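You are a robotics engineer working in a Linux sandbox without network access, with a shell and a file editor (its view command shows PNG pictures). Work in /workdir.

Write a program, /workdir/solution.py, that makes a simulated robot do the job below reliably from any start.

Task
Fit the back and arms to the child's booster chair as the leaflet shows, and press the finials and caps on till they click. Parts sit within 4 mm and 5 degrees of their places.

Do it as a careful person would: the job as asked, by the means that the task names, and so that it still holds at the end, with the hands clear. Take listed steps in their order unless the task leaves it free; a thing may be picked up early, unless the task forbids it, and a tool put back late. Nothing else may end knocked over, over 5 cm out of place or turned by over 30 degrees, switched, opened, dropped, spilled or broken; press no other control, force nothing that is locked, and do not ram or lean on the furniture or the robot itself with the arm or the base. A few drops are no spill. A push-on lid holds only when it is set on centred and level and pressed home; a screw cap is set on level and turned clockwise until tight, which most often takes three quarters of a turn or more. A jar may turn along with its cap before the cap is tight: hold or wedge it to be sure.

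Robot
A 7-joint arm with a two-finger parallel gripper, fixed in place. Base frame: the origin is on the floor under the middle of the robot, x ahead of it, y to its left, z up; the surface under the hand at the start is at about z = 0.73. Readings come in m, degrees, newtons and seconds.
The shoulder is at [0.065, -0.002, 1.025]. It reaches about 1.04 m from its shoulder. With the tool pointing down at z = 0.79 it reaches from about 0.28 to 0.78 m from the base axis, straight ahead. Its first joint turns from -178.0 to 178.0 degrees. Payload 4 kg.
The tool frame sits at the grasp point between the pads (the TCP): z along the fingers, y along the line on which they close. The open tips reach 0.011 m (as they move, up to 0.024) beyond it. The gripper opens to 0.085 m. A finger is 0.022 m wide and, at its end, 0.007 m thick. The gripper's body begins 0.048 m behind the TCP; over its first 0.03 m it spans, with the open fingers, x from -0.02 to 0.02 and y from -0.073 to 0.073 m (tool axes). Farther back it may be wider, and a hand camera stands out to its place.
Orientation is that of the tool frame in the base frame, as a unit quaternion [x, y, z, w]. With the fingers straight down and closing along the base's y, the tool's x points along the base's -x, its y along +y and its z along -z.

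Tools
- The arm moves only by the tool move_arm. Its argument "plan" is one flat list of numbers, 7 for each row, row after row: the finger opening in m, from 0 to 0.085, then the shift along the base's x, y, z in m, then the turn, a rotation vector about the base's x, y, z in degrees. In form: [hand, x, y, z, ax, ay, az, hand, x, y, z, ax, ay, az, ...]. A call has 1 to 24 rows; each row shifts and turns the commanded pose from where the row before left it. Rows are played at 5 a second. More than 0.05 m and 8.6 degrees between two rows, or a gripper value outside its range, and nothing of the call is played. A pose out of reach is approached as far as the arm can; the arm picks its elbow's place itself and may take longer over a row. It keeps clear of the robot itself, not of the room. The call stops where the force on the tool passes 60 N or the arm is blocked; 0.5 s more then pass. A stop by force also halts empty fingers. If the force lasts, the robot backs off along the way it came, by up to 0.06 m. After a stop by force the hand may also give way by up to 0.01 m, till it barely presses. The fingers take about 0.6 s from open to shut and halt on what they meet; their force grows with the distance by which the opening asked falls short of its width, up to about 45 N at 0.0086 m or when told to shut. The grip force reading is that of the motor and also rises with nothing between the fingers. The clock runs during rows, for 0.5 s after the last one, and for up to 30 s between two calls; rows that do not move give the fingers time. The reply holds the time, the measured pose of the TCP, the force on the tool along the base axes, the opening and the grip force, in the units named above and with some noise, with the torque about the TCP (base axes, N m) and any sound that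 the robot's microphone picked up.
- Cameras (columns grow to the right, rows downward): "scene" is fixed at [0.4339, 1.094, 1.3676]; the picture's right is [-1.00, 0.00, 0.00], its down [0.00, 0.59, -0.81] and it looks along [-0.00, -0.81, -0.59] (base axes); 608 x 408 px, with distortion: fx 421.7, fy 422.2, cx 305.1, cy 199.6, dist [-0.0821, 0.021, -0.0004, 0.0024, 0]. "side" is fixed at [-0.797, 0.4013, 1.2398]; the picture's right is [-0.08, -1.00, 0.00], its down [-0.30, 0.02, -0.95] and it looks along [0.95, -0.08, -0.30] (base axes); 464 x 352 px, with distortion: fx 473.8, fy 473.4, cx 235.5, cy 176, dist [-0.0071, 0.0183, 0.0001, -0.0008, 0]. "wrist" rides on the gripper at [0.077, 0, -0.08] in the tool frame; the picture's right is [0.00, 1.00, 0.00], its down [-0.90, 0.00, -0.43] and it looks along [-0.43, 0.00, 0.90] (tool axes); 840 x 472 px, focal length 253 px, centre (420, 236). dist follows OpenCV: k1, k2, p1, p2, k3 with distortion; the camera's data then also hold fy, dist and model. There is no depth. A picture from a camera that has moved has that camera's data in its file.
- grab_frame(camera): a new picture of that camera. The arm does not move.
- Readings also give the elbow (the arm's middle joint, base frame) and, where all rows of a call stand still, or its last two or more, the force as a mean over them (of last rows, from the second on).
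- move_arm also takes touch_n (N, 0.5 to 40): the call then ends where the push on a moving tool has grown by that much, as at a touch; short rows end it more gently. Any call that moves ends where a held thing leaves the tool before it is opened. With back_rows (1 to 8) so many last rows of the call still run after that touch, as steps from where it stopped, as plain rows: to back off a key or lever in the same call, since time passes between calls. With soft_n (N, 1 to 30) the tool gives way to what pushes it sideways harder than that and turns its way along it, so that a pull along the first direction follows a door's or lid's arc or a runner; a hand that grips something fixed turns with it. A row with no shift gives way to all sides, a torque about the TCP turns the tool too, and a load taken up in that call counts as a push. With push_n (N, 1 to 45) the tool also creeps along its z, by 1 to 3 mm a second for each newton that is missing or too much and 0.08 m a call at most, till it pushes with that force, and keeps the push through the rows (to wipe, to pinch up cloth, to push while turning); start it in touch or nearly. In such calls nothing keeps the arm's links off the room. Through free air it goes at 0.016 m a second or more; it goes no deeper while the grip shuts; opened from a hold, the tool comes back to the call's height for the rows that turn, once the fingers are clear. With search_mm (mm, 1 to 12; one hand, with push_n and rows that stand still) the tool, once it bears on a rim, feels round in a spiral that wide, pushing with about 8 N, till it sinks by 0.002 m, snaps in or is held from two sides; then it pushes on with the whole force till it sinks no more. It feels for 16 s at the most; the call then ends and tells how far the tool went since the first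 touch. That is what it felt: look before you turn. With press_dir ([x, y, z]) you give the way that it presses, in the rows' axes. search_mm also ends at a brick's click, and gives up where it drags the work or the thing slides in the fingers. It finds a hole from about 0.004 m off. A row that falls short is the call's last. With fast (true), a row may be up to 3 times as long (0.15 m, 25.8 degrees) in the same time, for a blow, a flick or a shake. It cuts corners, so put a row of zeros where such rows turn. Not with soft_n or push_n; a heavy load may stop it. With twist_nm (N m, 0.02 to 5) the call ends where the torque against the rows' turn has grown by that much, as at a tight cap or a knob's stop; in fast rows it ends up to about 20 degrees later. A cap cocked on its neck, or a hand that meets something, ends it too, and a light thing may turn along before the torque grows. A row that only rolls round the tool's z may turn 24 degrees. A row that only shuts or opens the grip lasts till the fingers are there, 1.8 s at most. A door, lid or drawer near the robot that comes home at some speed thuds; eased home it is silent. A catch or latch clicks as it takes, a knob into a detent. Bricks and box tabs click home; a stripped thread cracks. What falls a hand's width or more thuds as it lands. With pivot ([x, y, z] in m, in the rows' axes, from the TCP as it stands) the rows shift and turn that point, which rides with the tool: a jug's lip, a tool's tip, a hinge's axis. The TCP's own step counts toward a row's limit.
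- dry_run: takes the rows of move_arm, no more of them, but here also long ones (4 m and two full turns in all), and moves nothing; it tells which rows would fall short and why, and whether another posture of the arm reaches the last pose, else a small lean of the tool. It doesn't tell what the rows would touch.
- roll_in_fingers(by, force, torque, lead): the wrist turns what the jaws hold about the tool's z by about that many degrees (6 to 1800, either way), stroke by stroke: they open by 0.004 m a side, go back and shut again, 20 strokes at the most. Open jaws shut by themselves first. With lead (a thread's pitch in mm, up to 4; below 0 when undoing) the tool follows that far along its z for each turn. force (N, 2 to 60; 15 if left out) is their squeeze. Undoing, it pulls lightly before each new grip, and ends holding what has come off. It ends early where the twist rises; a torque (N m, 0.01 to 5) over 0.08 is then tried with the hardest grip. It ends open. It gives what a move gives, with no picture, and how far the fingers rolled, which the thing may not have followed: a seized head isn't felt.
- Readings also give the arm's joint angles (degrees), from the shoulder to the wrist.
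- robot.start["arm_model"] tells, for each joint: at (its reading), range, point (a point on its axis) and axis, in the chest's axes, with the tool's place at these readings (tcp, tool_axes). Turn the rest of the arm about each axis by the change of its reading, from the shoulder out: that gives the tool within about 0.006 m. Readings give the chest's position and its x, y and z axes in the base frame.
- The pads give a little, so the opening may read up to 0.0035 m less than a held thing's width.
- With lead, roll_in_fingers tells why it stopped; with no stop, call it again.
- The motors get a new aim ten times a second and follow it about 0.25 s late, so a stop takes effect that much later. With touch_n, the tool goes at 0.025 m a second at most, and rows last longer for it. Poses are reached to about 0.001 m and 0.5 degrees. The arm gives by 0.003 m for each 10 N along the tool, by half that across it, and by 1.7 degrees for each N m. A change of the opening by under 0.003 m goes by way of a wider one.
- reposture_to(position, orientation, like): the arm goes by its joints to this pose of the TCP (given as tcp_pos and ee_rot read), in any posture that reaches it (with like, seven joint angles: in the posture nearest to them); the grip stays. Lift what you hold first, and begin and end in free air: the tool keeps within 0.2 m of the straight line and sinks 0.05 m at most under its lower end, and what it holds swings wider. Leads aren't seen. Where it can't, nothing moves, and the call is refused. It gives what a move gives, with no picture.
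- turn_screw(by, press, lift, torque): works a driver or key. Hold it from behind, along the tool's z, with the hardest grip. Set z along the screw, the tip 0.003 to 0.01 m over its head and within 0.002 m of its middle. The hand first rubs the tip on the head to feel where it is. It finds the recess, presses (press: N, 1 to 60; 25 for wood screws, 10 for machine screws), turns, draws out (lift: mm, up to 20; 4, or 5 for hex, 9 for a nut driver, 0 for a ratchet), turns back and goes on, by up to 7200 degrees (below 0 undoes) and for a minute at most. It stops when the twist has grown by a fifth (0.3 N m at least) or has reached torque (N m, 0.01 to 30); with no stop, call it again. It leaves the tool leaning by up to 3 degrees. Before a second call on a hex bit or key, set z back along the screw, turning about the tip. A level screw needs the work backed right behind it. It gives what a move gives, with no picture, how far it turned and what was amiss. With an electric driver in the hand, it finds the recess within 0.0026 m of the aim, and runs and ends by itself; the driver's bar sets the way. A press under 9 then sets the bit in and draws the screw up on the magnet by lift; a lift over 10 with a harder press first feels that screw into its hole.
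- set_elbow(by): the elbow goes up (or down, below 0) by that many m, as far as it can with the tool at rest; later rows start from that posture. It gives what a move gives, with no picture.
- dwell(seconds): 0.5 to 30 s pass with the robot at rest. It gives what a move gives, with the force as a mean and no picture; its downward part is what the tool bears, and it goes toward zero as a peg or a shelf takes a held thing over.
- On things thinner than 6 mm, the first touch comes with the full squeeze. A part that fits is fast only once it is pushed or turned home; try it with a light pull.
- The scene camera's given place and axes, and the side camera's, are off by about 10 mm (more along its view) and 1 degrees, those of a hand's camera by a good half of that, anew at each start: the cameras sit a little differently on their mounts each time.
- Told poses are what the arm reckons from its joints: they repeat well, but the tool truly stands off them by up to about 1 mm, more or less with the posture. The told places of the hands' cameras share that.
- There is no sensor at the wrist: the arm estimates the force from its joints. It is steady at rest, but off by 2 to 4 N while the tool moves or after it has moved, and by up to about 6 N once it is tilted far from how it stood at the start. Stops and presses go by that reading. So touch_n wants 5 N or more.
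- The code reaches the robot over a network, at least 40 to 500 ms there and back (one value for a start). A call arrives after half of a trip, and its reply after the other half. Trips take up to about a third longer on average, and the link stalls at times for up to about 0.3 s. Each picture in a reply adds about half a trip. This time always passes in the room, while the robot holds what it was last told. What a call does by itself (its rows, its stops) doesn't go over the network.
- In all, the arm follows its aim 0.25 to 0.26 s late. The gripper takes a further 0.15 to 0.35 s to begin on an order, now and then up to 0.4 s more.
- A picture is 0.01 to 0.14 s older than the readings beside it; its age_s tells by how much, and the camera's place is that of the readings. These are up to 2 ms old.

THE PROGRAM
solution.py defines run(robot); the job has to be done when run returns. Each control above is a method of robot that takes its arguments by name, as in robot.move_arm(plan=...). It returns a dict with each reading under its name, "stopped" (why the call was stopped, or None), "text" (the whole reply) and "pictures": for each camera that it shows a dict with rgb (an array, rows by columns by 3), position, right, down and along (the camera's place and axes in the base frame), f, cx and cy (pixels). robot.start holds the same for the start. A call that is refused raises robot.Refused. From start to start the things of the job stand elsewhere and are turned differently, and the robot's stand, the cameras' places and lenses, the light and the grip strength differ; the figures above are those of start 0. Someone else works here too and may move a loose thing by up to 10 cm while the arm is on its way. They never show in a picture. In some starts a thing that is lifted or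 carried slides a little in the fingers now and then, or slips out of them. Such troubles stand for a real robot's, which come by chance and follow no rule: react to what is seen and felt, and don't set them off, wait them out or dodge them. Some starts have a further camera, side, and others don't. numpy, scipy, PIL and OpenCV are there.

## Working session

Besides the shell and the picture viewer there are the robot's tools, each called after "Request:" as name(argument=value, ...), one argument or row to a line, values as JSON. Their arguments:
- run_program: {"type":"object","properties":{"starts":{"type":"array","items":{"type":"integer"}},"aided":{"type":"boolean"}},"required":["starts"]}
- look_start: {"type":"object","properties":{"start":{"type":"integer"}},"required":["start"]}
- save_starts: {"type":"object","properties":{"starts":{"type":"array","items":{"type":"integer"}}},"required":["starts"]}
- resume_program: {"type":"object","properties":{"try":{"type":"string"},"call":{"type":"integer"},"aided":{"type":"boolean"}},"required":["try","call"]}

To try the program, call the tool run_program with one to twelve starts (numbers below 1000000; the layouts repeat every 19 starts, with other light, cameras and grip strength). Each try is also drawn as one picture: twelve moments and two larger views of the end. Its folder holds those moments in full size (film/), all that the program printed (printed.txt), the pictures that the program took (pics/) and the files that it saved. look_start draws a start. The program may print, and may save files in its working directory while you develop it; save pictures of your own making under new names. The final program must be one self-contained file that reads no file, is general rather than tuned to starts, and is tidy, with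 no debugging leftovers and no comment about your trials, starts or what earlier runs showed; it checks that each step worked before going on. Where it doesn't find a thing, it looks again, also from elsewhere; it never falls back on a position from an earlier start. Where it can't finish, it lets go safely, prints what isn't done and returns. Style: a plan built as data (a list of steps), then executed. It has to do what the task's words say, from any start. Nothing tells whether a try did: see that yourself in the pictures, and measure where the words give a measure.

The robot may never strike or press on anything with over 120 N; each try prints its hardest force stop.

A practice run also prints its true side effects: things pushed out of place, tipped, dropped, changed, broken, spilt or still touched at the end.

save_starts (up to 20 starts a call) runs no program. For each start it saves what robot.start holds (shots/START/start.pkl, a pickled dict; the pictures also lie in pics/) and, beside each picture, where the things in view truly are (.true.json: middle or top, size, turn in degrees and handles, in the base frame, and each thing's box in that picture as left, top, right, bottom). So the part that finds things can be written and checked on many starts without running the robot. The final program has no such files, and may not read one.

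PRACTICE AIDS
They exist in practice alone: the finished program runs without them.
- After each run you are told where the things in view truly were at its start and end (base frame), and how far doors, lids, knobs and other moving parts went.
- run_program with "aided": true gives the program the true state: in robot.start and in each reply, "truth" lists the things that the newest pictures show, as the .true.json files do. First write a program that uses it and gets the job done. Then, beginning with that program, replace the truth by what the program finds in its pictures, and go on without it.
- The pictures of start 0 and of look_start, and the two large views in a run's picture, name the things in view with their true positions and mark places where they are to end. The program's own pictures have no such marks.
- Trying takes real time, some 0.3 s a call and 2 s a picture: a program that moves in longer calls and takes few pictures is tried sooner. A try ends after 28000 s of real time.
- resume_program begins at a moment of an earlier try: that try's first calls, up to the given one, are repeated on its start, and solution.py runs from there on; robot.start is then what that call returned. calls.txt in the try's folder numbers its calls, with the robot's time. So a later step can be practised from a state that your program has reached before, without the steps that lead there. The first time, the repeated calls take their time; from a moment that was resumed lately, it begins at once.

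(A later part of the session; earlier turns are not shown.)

```bash
cd /workdir; head -c 29000 src/h_job.py
```

```text
# --------------------------------------------------------------------------- the work

# Where the pads meet a part, and how far it may be off along and about the tool's axes there.
PADS = np.array([0, 0, 0.017])
PEG_PLAY = np.array([0.001, 0.001, 0.0004, 1.2, 2.5, 1.0])
BAR_PLAY = np.array([0.0006, 0.0007, 0.0004, 0.5, 1.5, 0.7])
KNOB_PLAY = np.array([0.0007, 0.001, 0.001, 0, 0, 0])
FOOT_PLAY = np.array([0, 0, 0, 0, 2.0, 0])
SWINGS = (2.5, 5, 8, 11, 14, 17, 21, 25, 30)

# How high a peg is over its place when its foot bears on the rim of the hole.
ON_RIM = 0.0185

# Places to look from, as polar poses with the bearing counted from the seat's.
OVERVIEW = [(-20, 0.41, 1.08, 0, 15, 0), (-17, 0.55, 1.08, 0, 30, 0), (20, 0.55, 1.08, 0, 30, 0), (22, 0.41, 1.08, 0, 15, 0)]
LOOKOUTS = [OVERVIEW + [(0, 0.6, 1.05, -70, 0, 0)],
            [(side, 0.45, 1.03, 0, 0, 0) for side in (50, 25, 0, -20, -38)],
            [(side, 0.7, 1.06, 0, 25, 0) for side in (-22, -8, 8, 24, 40)]]

# Where to try next after a miss: offsets toward the camera and across (m).
PECKS = np.array([(0, 0), (0, 0), (1.5, 0), (-1.5, 0), (0, 1.5), (0, -1.5), (3, 0), (-3, 0),
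                  (2, 2), (-2, -2), (2, -2), (-2, 2)]) * MM


class Fitter:
    def __init__(self, robot):
        self.robot, self.arm, self.world = robot, Arm(robot), World()
        self.kin, self.planner = self.arm.kin, Planner(self.world, self.arm.kin)
        self.hold = self.origin = self.width = None

    @property
    def held(self):
        return next(iter(self.world.guests(self.arm)), None)

    def body(self):
        """The hand and what it holds, as balls in the tool's axes."""
        held = self.held
        return np.vstack([hand_balls(self.arm.gap)] + ([held.place.carry(held.kind.balls)] if held else []))

    def look(self, at_held=False):
        """A picture from the hand; the next move starts from where the hand truly is."""
        arm = self.arm
        arm.aim = arm.pose
        return View(arm.picture(), self.world.mount, arm.pose.carry(hand_balls(arm.gap) if at_held else self.body()))

    def travel(self, goal, opening=None):
        arm, held = self.arm, self.held
        arm.raise_elbow()
        opening = arm.opening if opening is None else opening
        body = self.body() if held else np.vstack([self.body(), hand_balls(opening)])
        rows = Route(self.world, self.kin, arm.aim, goal, body, [held]).rows
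        arm.opening = opening
        arm.move(*rows)

    # ---- finding things

    def survey(self):
        """Finds the seat, the table round it and all the parts."""
        arm, world, kin = self.arm, self.world, self.kin
        world.forget()
        views = [View(picture, body=arm.pose.carry(self.body()) if name == "wrist" else None)
                 for name, picture in self.robot.start["pictures"].items()]
        found = []
        for view in views:
            chart = Chart([view], kin.shoulder, 0.95, 0.008)
            found += chart.search(*SEAT.rests[0][:2], SEAT_TOP, abs(apart(chart.xy, kin.shoulder) - 0.65) < 0.3, 1)
        seat = max(found, key=lambda f: f[0])[1].p
        out, radius = kin.outward(seat), min(apart(seat, kin.shoulder) - 0.03, 0.61)
        arm.face(out)
        views = []
        arm.opening = 0.0
        for side, *polar in OVERVIEW + [(0, radius, 1.01, -70, 0, 0)]:
            arm.move(kin.pose([out + side, *polar]))
            views.append(self.look())
        if not (world.find_seat(Chart(views[1:3], seat, 0.2, 0.005)) and world.calibrate(views)):
            raise Trouble("the seat was not found")
        if not world.find_rack(Chart(views, world.seat.pose.p, 0.52, 0.004)):
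            raise Trouble("the rack was not found")
        world.ground = Ground(views, world.things, kin.shoulder)
        self.travel(kin.pose([out, radius + 0.03, 0.91, 60, 0, 0]), 0.085)
        views.append(self.look())
        world.calibrate(views)
        world.take_stock(views)
        world.ground = Ground(views, world.things, kin.shoulder)
        if world.missing():
            self.search(LOOKOUTS[1:])
        world.tidy = False

    def views_from(self, poses):
        """Pictures from those of the poses that the hand can get to."""
        views = []
        for pose in poses:
            if self.kin.slack(pose) > 0 and self.world.clearance(pose.carry(self.body()), [self.held]) > 0.015:
                with suppress(NoWay):
                    self.travel(pose, 0.0)
                    views.append(self.look())
        return views

    def look_closely(self, thing):
        """Finds the thing anew in views from all sides, or drops it from the list; gives those views."""
        world, thing.unsure = self.world, False
        views = self.views_from(self.planner.viewpoints(thing.middle))
        if len(views) > 1:
            world.things.remove(thing)
            found = world.find_fallen(thing.kind, views, thing.middle, 0.14, 0.55)
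            if found:
                thing.put(found.pose, found.host)
            (world.things if found else world.mirages).append(thing)
        return views

    def search(self, lookouts=LOOKOUTS):
        """Looks over the table again, from more places for as long as a part is missing."""
        world, views = self.world, []
        for polars in lookouts:
            out = self.kin.outward(world.seat.pose.p)
            views = views[-7:] + self.views_from(self.kin.pose(np.add(polars, [out, 0, 0, 0, 0, 0])))
            if views:
                world.take_stock(views)
            for thing in world.spare():
                if thing.unsure:
                    views += self.look_closely(thing)[::2]
            if not world.missing():
                return

    def check(self, host, view, least=0.15, ignoring=()):
        """Puts the place of the seat or the rack right; gives its pose as this view has it."""
        fit = self.world.fit_host(host, [view], SETTLED, ignoring=ignoring)
        if fit.support < least * (1 if host.kind is SEAT else 0.7):
            raise Trouble(f"the {host.kind.name} is not where it was")
        host.put(Pose.flat(at_height(fit.pose.p, host.pose.p[2]), fit.pose.yaw))
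        return fit.pose

    # ---- taking and setting down

    def approach(self, thing, grasp, opening):
        """Brings the open hand over the thing, looks where it is now and comes down to the grasp."""
        arm, world = self.arm, self.world
        tool = thing.pose * grasp
        over = max(thing.bounds()[1][2], SEAT_TOP + 0.012) + 0.012 + fingertip(opening) - tool.p[2]
        self.travel(tool.raised(over), opening)
        view = self.look()
        if thing.host:
            self.check(thing.host, view, 0.3)
        fit = world.fit(thing, [view])
        if fit.support < 0.4 and not thing.host:
            raise Trouble(f"the {thing.kind.name} is not where it was")
        thing.put(fit.pose, thing.host)
        tool = fit.pose * grasp
        arm.move(tool.raised(over - 0.004), step=0.01)
        if arm.feel(tool, newtons=9.0, step=0.005) and arm.pose.p[2] > tool.p[2] + 0.003:
            raise Trouble(f"the hand met something on its way to the {thing.kind.name}")

    def take(self, choice):
        arm, thing = self.arm, choice.thing
        if thing is self.held:
            return
        thing.unsure = True
        self.approach(thing, choice.grasp, choice.grip.opening)
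        arm.grip(0.0)
        if abs(arm.gap - choice.grip.width) > 0.0035:
            raise Trouble(f"the {thing.kind.name} is not between the fingers")
        aimed, self.origin = thing.pose * choice.grasp, Choice(0, thing, thing.pose, host=thing.host)
        off = np.r_[arm.pose.local(aimed.p), turn_between(arm.pose.R, aimed.R) @ arm.pose.R] * [1, 0, 1, 0, 1, 0]
        thing.put(arm.pose.nudged(off) * choice.hold.inverse(), arm)
        self.hold, self.width, arm.held_by = thing.place, arm.gap, choice.grip
        thing.unsure, self.world.mirages = False, []
        arm.move(arm.aim.raised(0.04), step=0.014)
        if abs(arm.gap - choice.grip.width) > 0.0035:
            arm.feel(arm.aim.raised(-0.04))
            arm.grip(choice.grip.opening)
            raise Trouble(f"the {thing.kind.name} slid in the fingers")

    def let_go(self, pose, host):
        """Opens the fingers and lifts the hand clear of the part, which is then at this pose."""
        arm, held = self.arm, self.held
        held.put(pose, host)
        arm.grip(arm.gap + 0.018)
        arm.rise(max(held.bounds()[1][2] + 0.008 + fingertip(arm.opening) - arm.aim.p[2], 0.03))

    def set_down(self, choice):
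        """Sets the held part down on the table, or into a place on its host."""
        thing, host = self.held, choice.host
        tool = choice.target * thing.place.inverse()
        self.travel(tool.raised(thing.kind.stages[0] if host else 0.03))
        if host:
            place, clicks = host.pose.inverse() * choice.target, self.arm.clicks
            self.lower(host, place)
            self.press(host, place, clicks)
        else:
            self.arm.feel(tool.raised(-0.003))
            self.let_go(choice.target, None)

    def pull(self, choice):
        """Draws a thing over the table with two fingers hooked behind it."""
        arm, thing = self.arm, choice.thing
        shift = choice.target.p - thing.pose.p
        self.approach(thing, choice.grasp, HOOK_OPENING)
        start, slack = arm.aim, 0.008 * unit(shift)
        hooked = start.shifted(slack - 0.006 * UP * (choice.grasp.p[2] > 0))
        arm.feel(hooked, hooked.shifted(shift), newtons=35.0, step=0.005)
        thing.put(thing.pose.shifted((arm.pose.p - hooked.p) * [1, 1, 0]))
        arm.feel(Pose(at_height(arm.aim.p - slack, start.p[2] + 0.006), start.R), newtons=30.0)
        arm.rise(0.045)
        self.search()

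    def rearrange(self, thing, target, ghosts=()):
        """Moves a part to where it is handier for its way to the target, and clear of the ghosts; False if it can't."""
        picks, shoulder = self.planner.picks(thing, rough=True), self.kin.shoulder
        with self.world.imagining(list(ghosts)):
            choice = self.planner.parking(thing, picks, target)
        if choice.cost < np.inf:
            self.take(choice)
            self.set_down(choice)
        elif self.held:
            self.set_down(self.origin)
        elif (choice := self.planner.pulling(thing, 0.1)).cost < np.inf:
            self.pull(choice)
        else:
            return apart(thing.pose.p, shoulder) > apart(self.world.seat.pose.p, shoulder) + 0.1 and self.draw_seat(0.06)
        return True

    def draw_seat(self, length):
        """Pulls the seat nearer by up to this length, after clearing its way; False if there is no room for that."""
        world, seat = self.world, self.world.seat
        for _ in range(8):
            choice = self.planner.pulling(seat, length)
            if choice.cost == np.inf:
                return False
            ghosts = [Thing(SEAT, Pose(p, seat.pose.R)) for p in np.linspace(seat.pose.p, choice.target.p, 3)[1:]]
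            ghosts += [Thing(kind, choice.target * place) for kind, place in CHAIR if kind not in KNOBS]
            for thing in world.spare():
                gaps = [(host.distance(thing.balls[:, :3]) - thing.balls[:, 3]).min() for host in (seat, *ghosts[:2])]
                if thing.host is None and min(gaps[1:]) < min(gaps[0] - 0.002, 0.015):
                    if not self.rearrange(thing, choice.target * next(at for kind, at in CHAIR if kind is thing.kind), ghosts):
                        return False
                    break
            else:
                self.pull(choice)
                return True
        return False

    def draw_seat_near(self):
        for _ in range(4):
            length = self.planner.too_far()
            if not length or not self.draw_seat(length + 0.015):
                return

    def lay_out(self):
        """Moves the parts that the hand could not get at once the chair has grown beside them."""
        world, seat = self.world, self.world.seat
        for _ in range(10):
            for thing in [t for t in world.spare() if t.host is None]:
                first = [kind for kind, _ in CHAIR].index(thing.kind)
                ghosts = [Thing(kind, seat.pose * place) for kind, place in CHAIR[:first + thing.kind.round + 1]
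                          if kind is not thing.kind]
                with world.imagining(ghosts):
                    handy = any(costs.min() < 9 for _, costs, *_ in self.planner.picks(thing, rough=True))
                if not handy and self.rearrange(thing, seat.pose * CHAIR[first][1], ghosts):
                    break
            else:
                return

    # ---- fitting

    def tool_for(self, pose):
        """The tool pose that brings the held part to this pose; a round one keeps its spin and a slight lean."""
        held = self.held
        now = self.arm.aim * held.place
        if held.kind.round:
            foot = held.kind.solids[0].z[0] * UP
            R = now.R if now.lean < 1.5 else turn_onto(now.R[:, 2], pose.R[:, 2]) @ now.R
            pose = Pose(pose(foot) - R @ foot, R)
        return pose * held.place.inverse()

    def check_held(self, view, floor, widest, slides):
        """Puts right how the part sits in the fingers: it may have swung by up to widest, or slid down by one of the slides."""
        held, kind, tool = self.held, self.held.kind, self.arm.pose
        play = PEG_PLAY if kind in PEGS else KNOB_PLAY if kind in KNOBS else BAR_PLAY
        pads, hiders, swung = tool * Pose(PADS), self.world.hiders(held), turn_between(self.hold.R, held.place.R)[1]

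        def rated(slide, swing):
            guess = (tool * self.hold.turned(turn([0, swung + swing, 0]), PADS)).raised(-slide)
            fit = Fit(kind.in_hand, guess, [view], np.maximum(play, [0, 0, 0.0025 * bool(slide), 0, 0, 0]), 0.003, hiders, floor,
                      frame=pads, shade=1.0 if kind in PEGS else 0.5)
            return (fit.support - 0.35) * fit.count - 7 * bool(slide) - 3 * bool(swing) - abs(swing) / 5, fit, slide

        swings = [side * swing for swing in SWINGS for side in (1, -1) if swing <= widest and kind not in KNOBS]
        _, fit, slide = max([rated(slide, 0) for slide in (0, *slides)] + [rated(0, swing) for swing in swings], key=lambda f: f[0])
        if fit.support > 0.25:
            held.put(fit.pose, self.arm)
            self.hold = held.place if slide else self.hold
        if kind in PEGS and held.pose.p[2] > floor + 0.02:
            held.put(Fit(Outline(Foot(kind.solids[0])), held.pose, [view], FOOT_PLAY, 0.004, hiders, frame=pads).pose, self.arm)
        return fit

    def note_slide(self, length):
        self.held.put(self.held.pose.raised(-length), self.arm)
        self.hold, self.width = self.held.place, self.arm.gap

    def sight(self, host, place, widest, slides=(), least=0.15):
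        """Looks at the host and the held part; gives the part's target and how high its highest end is over it."""
        view, held = self.look(at_held=True), self.held
        target = self.check(host, view, least) * place
        self.check_held(view, target.p[2] + 0.002, widest, slides)
        points = held.kind.balls[:, :3]
        return target, (held.pose(points) - target(points))[:, 2].max()

    def lower(self, host, place):
        """Brings the held part down into its place on the host, lining it up stage by stage."""
        arm, held, peg = self.arm, self.held, self.held.kind in PEGS
        stages, stage, lowest, pecks = [*held.kind.stages, -0.006, -0.02], 0, len(held.kind.stages) - 1, list(PECKS)
        if held.kind is SPINDLE and not arm.held_by.rough:
            self.note_slide((self.width - arm.gap) / SPINDLE_TAPER)
        clicks, (target, lift) = arm.clicks, self.sight(host, place, 8, held.kind.slides, 0.3)
        while pecks:
            aside = turn([0, 0, bearing(arm.aim.R[:, 1]) + 90]) @ [*pecks[0], 0]
            over, under = (self.tool_for(target.shifted(aside).raised(height)) for height in stages[stage:stage + 2])
            touched = arm.feel(over, over, under, newtons=9.0, step=0.003) or arm.pose.p[2] > under.p[2] + 0.003
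            if arm.clicks > clicks and held.kind in KNOBS:
                return
            slid = held.pose.p[2] - target.p[2] - ON_RIM
            if touched and peg and slid > 0.004:
                self.note_slide(slid)
                stage = lowest
            target, lift = self.sight(host, place, 8 if peg and (touched or stage < lowest) else 30)
            if touched and lift < (0.012 if peg else 0.005):
                return
            if not touched and stage <= lowest and lift < stages[stage + 1] + 0.005:
                stage += 1
                continue
            stage, pecks = min(stage, lowest), pecks[1:]
            lifted = [held.pose.raised(0.003)] * peg + [target.raised(lift + 0.003), target.raised(max(stages[stage], lift + 0.003))]
            arm.feel(*map(self.tool_for, lifted), newtons=15.0)
            target, lift = self.sight(host, place, 8)
        arm.feel(self.tool_for(target.raised(stages[0])), newtons=15.0)
        raise Trouble(f"the {held.kind.name} does not go into its place")

    def press(self, host, place, clicks):
        """Presses the held part home and lets go; a knob that has not clicked by then is pressed with the shut fingers."""
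        arm, thing = self.arm, self.held
        for newtons in (10.0, 18.0):
            arm.feel(arm.aim.raised(-0.006), newtons=newtons, step=0.002)
            if thing.kind not in KNOBS or arm.clicks > clicks:
                return self.let_go(host.pose * place, host)
        self.let_go(host.pose * place, host)
        self.push_home(thing)

    def push_home(self, thing):
        """Presses a part that sits at its place with the shut fingers."""
        arm, tool, clicks = self.arm, self.planner.pressing(thing), self.arm.clicks
        thing.unsure = True
        self.travel(tool.raised(0.025), 0.0)
        arm.feel(tool.raised(-0.025), newtons=35.0 if thing.kind in KNOBS else 12.0)
        arm.rise(tool.p[2] + 0.03 - arm.aim.p[2])
        if thing.kind in KNOBS and arm.clicks == clicks and arm.clicks <= sum(t.fitted for t in self.world.things if t.kind in KNOBS):
            raise Trouble(f"the {thing.kind.name} did not click")

    def sits(self, thing, views):
        """Whether the views show the part within the allowed bounds of its place on the seat."""
        seat = self.world.fit_host(self.world.seat, views, SETTLED, ignoring=[thing]).pose
        fit, target = self.world.fit(thing, views, SEATED if len(views) == 1 else FALLEN, 0.004, 0.5), seat * thing.place
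        return fit.support > 0.4 and norm(fit.pose(thing.kind.middle) - target(thing.kind.middle)) < 0.004 and fit.pose.lean < 4

    def verify(self, thing):
        """Checks that the part sits in its place, from more sides if one look leaves that open."""
        views, thing.unsure = [self.look()], True
        self.check(self.world.seat, views[0], ignoring=[thing])
        if not (self.sits(thing, views) or self.sits(thing, views + self.views_from(self.planner.viewpoints(thing.middle)[:4]))):
            raise Trouble(f"the {thing.kind.name} does not sit in its place")
        thing.fitted, thing.unsure = True, False

    def fetch(self, kind, place):
        """Takes a part of this kind so that it can be brought to its place; one that is out of the rack goes first."""
        world, planner = self.world, self.planner
        for limit in range(20, 80, 10):
            target, spare = world.seat.pose * place, sorted(world.spare(kind), key=lambda t: apart(t.middle, self.kin.shoulder))
            for things in ([self.held], ) if self.held else ([t for t in spare if t.host is not world.rack], spare):
                choice = cheapest(planner.direct(thing, target) for thing in things)
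                if choice.cost < limit:
                    self.take(choice)
                    return choice._replace(host=world.seat)
                if things and not self.held and (length := planner.too_far()) and self.draw_seat(length + 0.015):
                    break
                if any(self.rearrange(thing, target) for thing in things):
                    break
            else:
                break
        raise Trouble(f"there is no way to bring the {kind.name} to its place" if spare else f"no {kind.name} was found")

    def fit(self, kind, place):
        """Fits a part of this kind at its place on the seat."""
        seat = self.world.seat
        thing = self.world.standing_at(seat.pose * place)
        if thing and thing.kind is kind and thing.host is seat:
            thing.put(seat.pose * place, seat)
            self.push_home(thing)
        else:
            choice = self.fetch(kind, place)
            thing = choice.thing
            self.set_down(choice)
        self.verify(thing)

    def finish(self):
        """Lifts the hand clear and checks all parts once more."""
        world = self.world
        views = self.views_from(self.kin.pose(np.add(OVERVIEW[::-1], [self.kin.outward(world.seat.pose.p), 0, 0, 0, 0, 0])))
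        for thing in world.guests(world.seat):
            fit = world.fit(thing, views, SEATED, 0.004, 0.5)
            if fit.support < 0.2 and fit.count > 60:
                print(f"The {thing.kind.name} at {thing.place.p[0] / MM:.0f} mm is not clearly seen in its place.")

    # ---- after trouble

    def back_off(self):
        """Lifts the hand out of the work; unless it still holds a part, it opens first."""
        arm, held = self.arm, self.held
        if not arm.held_by:
            arm.grip(arm.opening or min(arm.gap + 0.018, 0.085))
        if held and not arm.held_by:
            self.world.lost_at, held.unsure = held.middle, True
            held.put(self.origin.target, self.origin.host)
        rises = [rise for rise in (0.0, 0.03, 0.06, 0.09) if not rise or self.kin.slack(arm.aim.raised(rise)) > 0]
        arm.rise(rises[-1])

    def recover(self):
        self.back_off()
        if not self.world.tidy:
            self.search()

    def give_up(self):
        """Puts a held part back and lifts the hand."""
        with suppress(Trouble):
            self.back_off()
            if self.held:
                self.set_down(self.origin._replace(host=None))


Step = namedtuple("Step", "words action arguments", defaults=[()])
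PLAN = [Step("find the parts", Fitter.survey),
        Step("draw the seat within reach", Fitter.draw_seat_near),
        Step("lay the parts out within reach", Fitter.lay_out),
        *[Step(f"fit the {kind.name} at {place.p[0] / MM:.0f} mm", Fitter.fit, (kind, place)) for kind, place in CHAIR],
        Step("look the chair over", Fitter.finish)]
TRIES = 8


def attempt(fitter, step):
    """Carries out a step, taking stock anew after each failure; False if it can't be done."""
    for count in range(TRIES):
        try:
            fitter.planner.unrest = 2.0 * count
            if count:
                fitter.recover()
            step.action(fitter, *step.arguments)
            return True
        except (Trouble, fitter.robot.Refused) as trouble:
            print(f"Trying to {step.words}: {trouble}.")
    return False


def run(robot):
    fitter = Fitter(robot)
    for done, step in enumerate(PLAN):
        if not attempt(fitter, step):
            fitter.give_up()
            print("Not done:", "; ".join(left.words for left in PLAN[done:]))
            return
    print("The chair is put together.")
```

```bash
cd /workdir; cat w/tail.py; cat w/build.sh; cat w/stat.py; cat w/mkworlds.py; ps aux | grep -E "mkworlds|plan_t" | head -3; ls -la w/*.pkl
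```

```text
# ======================= DEV TAIL (not part of the final program) =======================
import pickle, time as _time, traceback, os
np.set_printoptions(suppress=True, linewidth=200)
KINDS = {k.name: k for k in list(globals().values()) if isinstance(k, Kind)}
class Dev:
    calls = 0; pics = []; states = []; f = None; job = None; t = 0.0
def dlog(*a):
    print(f"[{Dev.calls:3d} {Dev.t:5.1f}]", *a, file=Dev.f, flush=True)
def mm(v): return np.round(np.asarray(v) * 1000, 1)
def dpose(a, b):
    """b relative to a, in a's axes: mm and degrees"""
    return np.r_[mm(a.local(b.p)), np.round(turn_between(a.R, b.R) @ a.R, 1)]
def snapshot(job):
    w = job.world; T = w.things
    host = lambda t: None if t.host is None else 'arm' if t.host is job.arm else T.index(t.host)
    d = dict(kin=job.kin.__dict__, mount=w.mount, aim=(job.arm.aim.p, job.arm.aim.R), opening=job.arm.opening, call=Dev.calls,
             tool=(job.arm.pose.p, job.arm.pose.R), gap=job.arm.gap, grip=job.arm.held_by and job.held.kind.grips.index(job.arm.held_by), clicks=job.arm.clicks,
             origin=job.origin and (job.origin.target.p, job.origin.target.R, job.origin.host and T.index(job.origin.host)), hold=job.hold and (job.hold.p, job.hold.R),
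             things=[(t.kind.name, t.place.p, t.place.R, host(t), {k: v for k, v in t.__dict__.items() if isinstance(v, (bool, int, float, str))}) for t in T])
    return d
def restore(job, d, ground):
    w = job.world; w.mount = d['mount']; w.things[:] = [Thing(KINDS[n], Pose(p, R)) for n, p, R, h, x in d['things']]
    for t, (n, p, R, h, x) in zip(w.things, d['things']):
        t.host = None if h is None else job.arm if h == 'arm' else w.things[h]; t.__dict__.update(x)
    w.seat = next(iter(w.all(SEAT)), None); w.rack = next(iter(w.all(RACK)), None)
    job.arm.held_by = job.held and job.held.kind.grips[d.get("grip") or 0]; job.hold = Pose(*d['hold']) if d.get('hold') else job.held and job.held.place
    job.width = d['gap']; w.tidy = False; job.arm.clicks = d.get('clicks', 0)
    if d.get('origin'): p, R, h = d['origin']; job.origin = Choice(0, job.held, Pose(p, R), host=None if h is None else w.things[h])
    if ground:
        G = w.ground = Ground.__new__(Ground); G.wall, G.edge, G.clutter, c = ground[:4]; G.beyond = ground[-1] if len(ground) > 4 else G.wall; G.shoulder = job.kin.shoulder; G.chart = Chart([], c + 0.7, 0.7, 0.004)
    job.arm.aim = Pose(*d['aim']); job.arm.opening = d['opening']
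def dump():
    G = Dev.job.world.ground
    pickle.dump(dict(pics=Dev.pics, states=Dev.states, ground=G and (G.wall, G.edge, G.clutter, G.chart.corner, G.beyond)), open('dev.pkl', 'wb'))
class Spy:
    def __init__(s, robot): s.r = robot; s.start = robot.start; s.Refused = robot.Refused
    def __getattr__(s, name):
        def call(**k):
            Dev.calls += 1
            r = getattr(s.r, name)(**k); Dev.t = r.get('time', Dev.t)
            if name == 'grab_frame':
                Dev.pics.append(dict(cam={a: b for a, b in r['pictures'][k['camera']].items() if a != 'rgb'}, camera=k['camera'], state=snapshot(Dev.job),
                                     png=cv2.imencode('.png', np.asarray(r['pictures'][k['camera']]['rgb']))[1], truth=r.get('truth'),
                                     tool=(r.get('tcp_pos'), r.get('ee_rot'), r.get('finger_gap'))))
                dlog('PIC', len(Dev.pics) - 1, k['camera'])
            else:
                ex = [l.replace('the force on the tool changed by as much as was asked', 'TOUCH')[:140] for l in r['text'].splitlines() if not l.startswith(('time', 'tcp', 'ee_', 'force', 'wrist_t', 'finger', 'joint', 'elbow', 'chest', 'mean'))]
                o = {a: b for a, b in k.items() if a not in ('plan', 'position', 'orientation', 'like')}
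                P = Pose(r['tcp_pos'], Rotation.from_quat(r['ee_rot']).as_matrix())
                dlog(' ', name[:4], len(k.get('plan', [])) // 7, o or '', np.round(Dev.job.kin.polar(P), 4)[1:3], np.round(Dev.job.kin.polar(P)[[0, 3, 4, 5]]).astype(int), 'F', r['force'], 'T', r['wrist_torque'], 'gap', mm(r['finger_gap']), *ex)
            return r
        return call
_Fit = Fit.__init__
def _fit(self, kind, guess, views, *a, **k):
    _Fit(self, kind, guess, views, *a, **k)
    if Dev.f and len(views) == 1 and Dev.job.world.ground and not Dev.quiet and not k.get('frame'):
        dlog('    fit', getattr(kind, 'name', 'chair'), 'held' if k.get('frame') else '', f"sup {self.support:.2f} n {self.count}", dpose(guess, self.pose), f"lean {self.pose.lean:.1f}")
Fit.__init__ = _fit; Dev.quiet = False
NAMES = {'back post': 'back post', 'arm post': 'arm post', 'spindle': 'spindle', 'armrest': 'chair armrest', 'crest rail': 'rail', 'finial': 'finial', 'cap': 'cap'}
def describe(t, short=0):
    c = t.pose((t.kind.balls[:, :3].min(0) + t.kind.balls[:, :3].max(0)) / 2); T = [u for p in Dev.pics[-1:] for u in p['truth'] or [] if NAMES[t.kind.name] in u['name']]
    u = min(T, key=lambda u: norm(u['centre'] - c), default=None); true = f"e{norm(u['centre'] - c) * 1000:.0f} t{u['tilt']}" if u else ''
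    return true if short else f"{t.kind.name} {np.round(c, 3)} lean {t.pose.lean:.0f} {t.host and t.host.kind.name} TRUE {true}"
def _hush(cls, name):
    f = getattr(cls, name)
    def g(*a, **k):
        was, Dev.quiet = Dev.quiet, True
        try: r = f(*a, **k)
        finally: Dev.quiet = was
        if not was: dlog('   ', name, r if not isinstance(r, Thing) else describe(r))
        if name == 'find_fallen': dlog('       ', a[1].name, *[f"{f.support:.2f}/{f.count} l{f.pose.lean:.0f} {describe(Thing(t.kind, f.pose, t.host), 1)} |" for t, f in sorted(a[0].debug, key=lambda x: -(x[1].support - 0.55) * x[1].count)[:4]])
        return r
    setattr(cls, name, g)
for _n in ('find_loose', 'find_rack', 'find_seat', 'find_fallen'): _hush(World, _n)
_ch = Fitter.check_held
def _check_held(self, *a, **k):
    t = self.held; before = t.pose; fit = _ch(self, *a, **k); pads = self.arm.pose.nudged([0, 0, 0.014, 0, 0, 0]); g = before.local(pads.p)
    dlog('    held', t.kind.name, f"sup {fit.support:.2f} ends {fit.ends:.2f} n {fit.count} pads", mm((t.pose(g) - pads.p) @ pads.R), 'origin', mm((t.pose.p - before.p) @ pads.R), np.round(turn_between(before.R, t.pose.R) @ pads.R, 1), f"lean {t.pose.lean:.1f} z {t.pose.p[2]:.4f}")
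    T = Dev.pics[-1]['truth']
    if T and (S := [u for u in T if 'seat' in u['name']]):
        c = t.pose((t.kind.balls[:, :3].min(0) + t.kind.balls[:, :3].max(0)) / 2); off = self.world.seat.pose.p - 0.017 * UP - S[0]['centre']
        u = min(T, key=lambda u: norm(u['centre'] + off - c)); dlog('       true-held', mm((u['centre'] + off - c) @ pads.R), 'tilt', u['tilt'])
    return fit
Fitter.check_held = _check_held
def _trace(name):
    f = getattr(Fitter, name)
    def g(self, *a, **k):
        show = lambda x: x.name if isinstance(x, Kind) else x.kind.name if isinstance(x, Thing) else f"cost {x.cost:.1f} {x.thing.kind.name} {x.grip and x.thing.kind.grips.index(x.grip)} {x.host and x.host.kind.name}" if isinstance(x, Choice) else '' if isinstance(x, (Pose, View, list)) else x
        Dev.states.append(dict(name=name, step=Dev.step, **snapshot(self)))
        dlog('==', name, f"(state {len(Dev.states) - 1})", *map(show, a))
        try: return f(self, *a, **k)
        except Trouble as e: dlog('!! ', name, e); raise
    setattr(Fitter, name, g)
for _n in ('survey', 'fit', 'take', 'lower', 'press', 'let_go', 'verify', 'pull', 'rearrange', 'search', 'recover', 'finish', 'look_closely', 'push_home', 'give_up', 'draw_seat_near', 'lay_out', 'set_down'):
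    if hasattr(Fitter, _n): _trace(_n)
_play = Arm.play
def _play_dropping(self, rows, **o):
    if Dev.drop is None or not self.held_by: return _play(self, rows, **o)
    if Dev.drop == 99:
        if len(rows) < 5 or o: return _play(self, rows, **o)
        Dev.drop = len(rows) - int(Dev.rng.integers(1, 4))
    if Dev.drop >= len(rows):
        Dev.drop -= len(rows); return _play(self, rows, **o)
    k, Dev.drop = Dev.drop, None; rows = list(rows[:k + 3])
    if len(rows) > 24: _play(self, rows[:10], **o); rows, k = rows[10:], k - 10
    dlog('   FORCED DROP')
    self.reply = self.robot.move_arm(plan=[float(v) for i, r in enumerate(rows) for v in (self.opening if i < k else self.gap + 0.008, *r)] + [self.gap + 0.008] + [0.0] * 6)
    self.aim = self.pose; self.held_by = None
    raise Slipped('forced drop')
Arm.play = _play_dropping; Dev.drop = None
def begin(robot, resume=None):
    Dev.f = open('dev.txt', 'w'); Dev.step = 0
    if resume:
        D = pickle.load(open(f'/workdir/runs/{resume[0]}/dev.pkl', 'rb')); d = D['states'][resume[1]]
        Kinematics.__init__ = lambda s, st: s.__dict__.update(d['kin']); Dev.calls = d['call']; Dev.step = d['step']
    Dev.job = job = Fitter(Spy(robot))
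    if resume: restore(job, d, D['ground'])
    return job
def dev_run(robot, resume=None, last=99, drops=0.0, kinds=None):
    job = begin(robot, resume); rng = np.random.default_rng(int(next(iter(robot.start['pictures'].values()))['rgb'].sum()) % 100000 if robot.start.get('pictures') else 0)
    global TRIES; TRIES = 4
    try:
        if resume and len(resume) > 2: job.recover()
        for Dev.step in range(Dev.step, min(len(PLAN), last + 1)):
            step = PLAN[Dev.step]; Dev.drop = None
            if step.arguments and rng.random() < drops and (kinds is None or step.arguments[0] in kinds): Dev.rng = rng; Dev.drop = 99 if rng.random() < 0.6 else int(rng.integers(1, 14))
            if not attempt(job, step._replace(action=getattr(Fitter, step.action.__name__))):
                job.give_up(); print('GAVE UP at step', Dev.step, Dev.t); break
        else: print('finished', Dev.t)
    except Exception as e:
        dlog(traceback.format_exc()); print('CRASH at step', Dev.step, Dev.t, repr(e))
    finally: dump()
#!/bin/bash
# usage: build.sh 'python for run(robot) body'
cd /workdir; cat src/*.py w/tail.py > solution.py
if [ -f "$1" ]; then cat "$1" >> solution.py; else printf 'def run(robot):\n    %s\n' "${1:-dev_run(robot)}" >> solution.py; fi
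python3 -c "import runpy; runpy.run_path('solution.py')" && wc -l src/*.py | tail -1
import sys,glob,re
for d in sorted(glob.glob(f'/workdir/runs/{sys.argv[1]}_*')):
    L=open(d+'/dev.txt').read().splitlines()
    c=lambda s: sum(s in l for l in L)
    print(d.split('/')[-1], 'take',c('== take'),'lower',c('== lower'),'rearr',c('== rearrange'),'pull',c('== pull'),'search',c('== search'),'close',c('== look_closely'),'push',c('== push_home'),'drop',c('FORCED'),'pics',c(' PIC '),'|',L[-1][:11])
    for i,l in enumerate(L):
        if '!! ' in l and '!! ' not in L[i-1]: print('    ',l[:130])
from surveys import *
out={}
for s,vs,W in surveys():
    if s%19 in out: continue
    W.things=[t for t in W.things if t.host or not t.kind.grips]
    W.ground=Ground(vs[:5],W.things,W.kin.shoulder); W.take_stock(vs); G=W.ground=Ground(vs,W.things,W.kin.shoulder)
    print(s,[k.name for k in W.missing()],end='; ')
    out[s%19]=dict(K=W.kin.__dict__,ground=(G.wall,G.edge,G.clutter,G.chart.corner,G.beyond),things=[(t.kind.name,t.pose.p,t.pose.R,t.host is not None) for t in W.things])
pickle.dump(out,open('worlds.pkl','wb'))
agent    10821  0.0  0.0   4320  2648 ?        S    02:10   0:00 grep -E mkworlds|plan_t
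-rw-r--r-- 1 agent agent 519257322 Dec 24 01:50 w/armset.pkl
-rw-r--r-- 1 agent agent      1862 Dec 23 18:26 w/mounts.pkl
-rw-r--r-- 1 agent agent 235903381 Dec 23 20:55 w/pegset.pkl
-rw-r--r-- 1 agent agent     35314 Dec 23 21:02 w/res.pkl
-rw-r--r-- 1 agent agent     35314 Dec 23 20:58 w/res0.3.pkl
-rw-r--r-- 1 agent agent     35314 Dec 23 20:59 w/res0.6.pkl
-rw-r--r-- 1 agent agent     35314 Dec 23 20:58 w/res0.pkl
-rw-r--r-- 1 agent agent     35314 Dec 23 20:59 w/res1.0.pkl
-rw-r--r-- 1 agent agent  27993533 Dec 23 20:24 w/worlds.pkl
```

```bash
cd /workdir; w/build.sh; cat /tmp/bash_jobs.1000/10a3d4c1c15c/stdout | tail -3
```

```text
 1896 total
```

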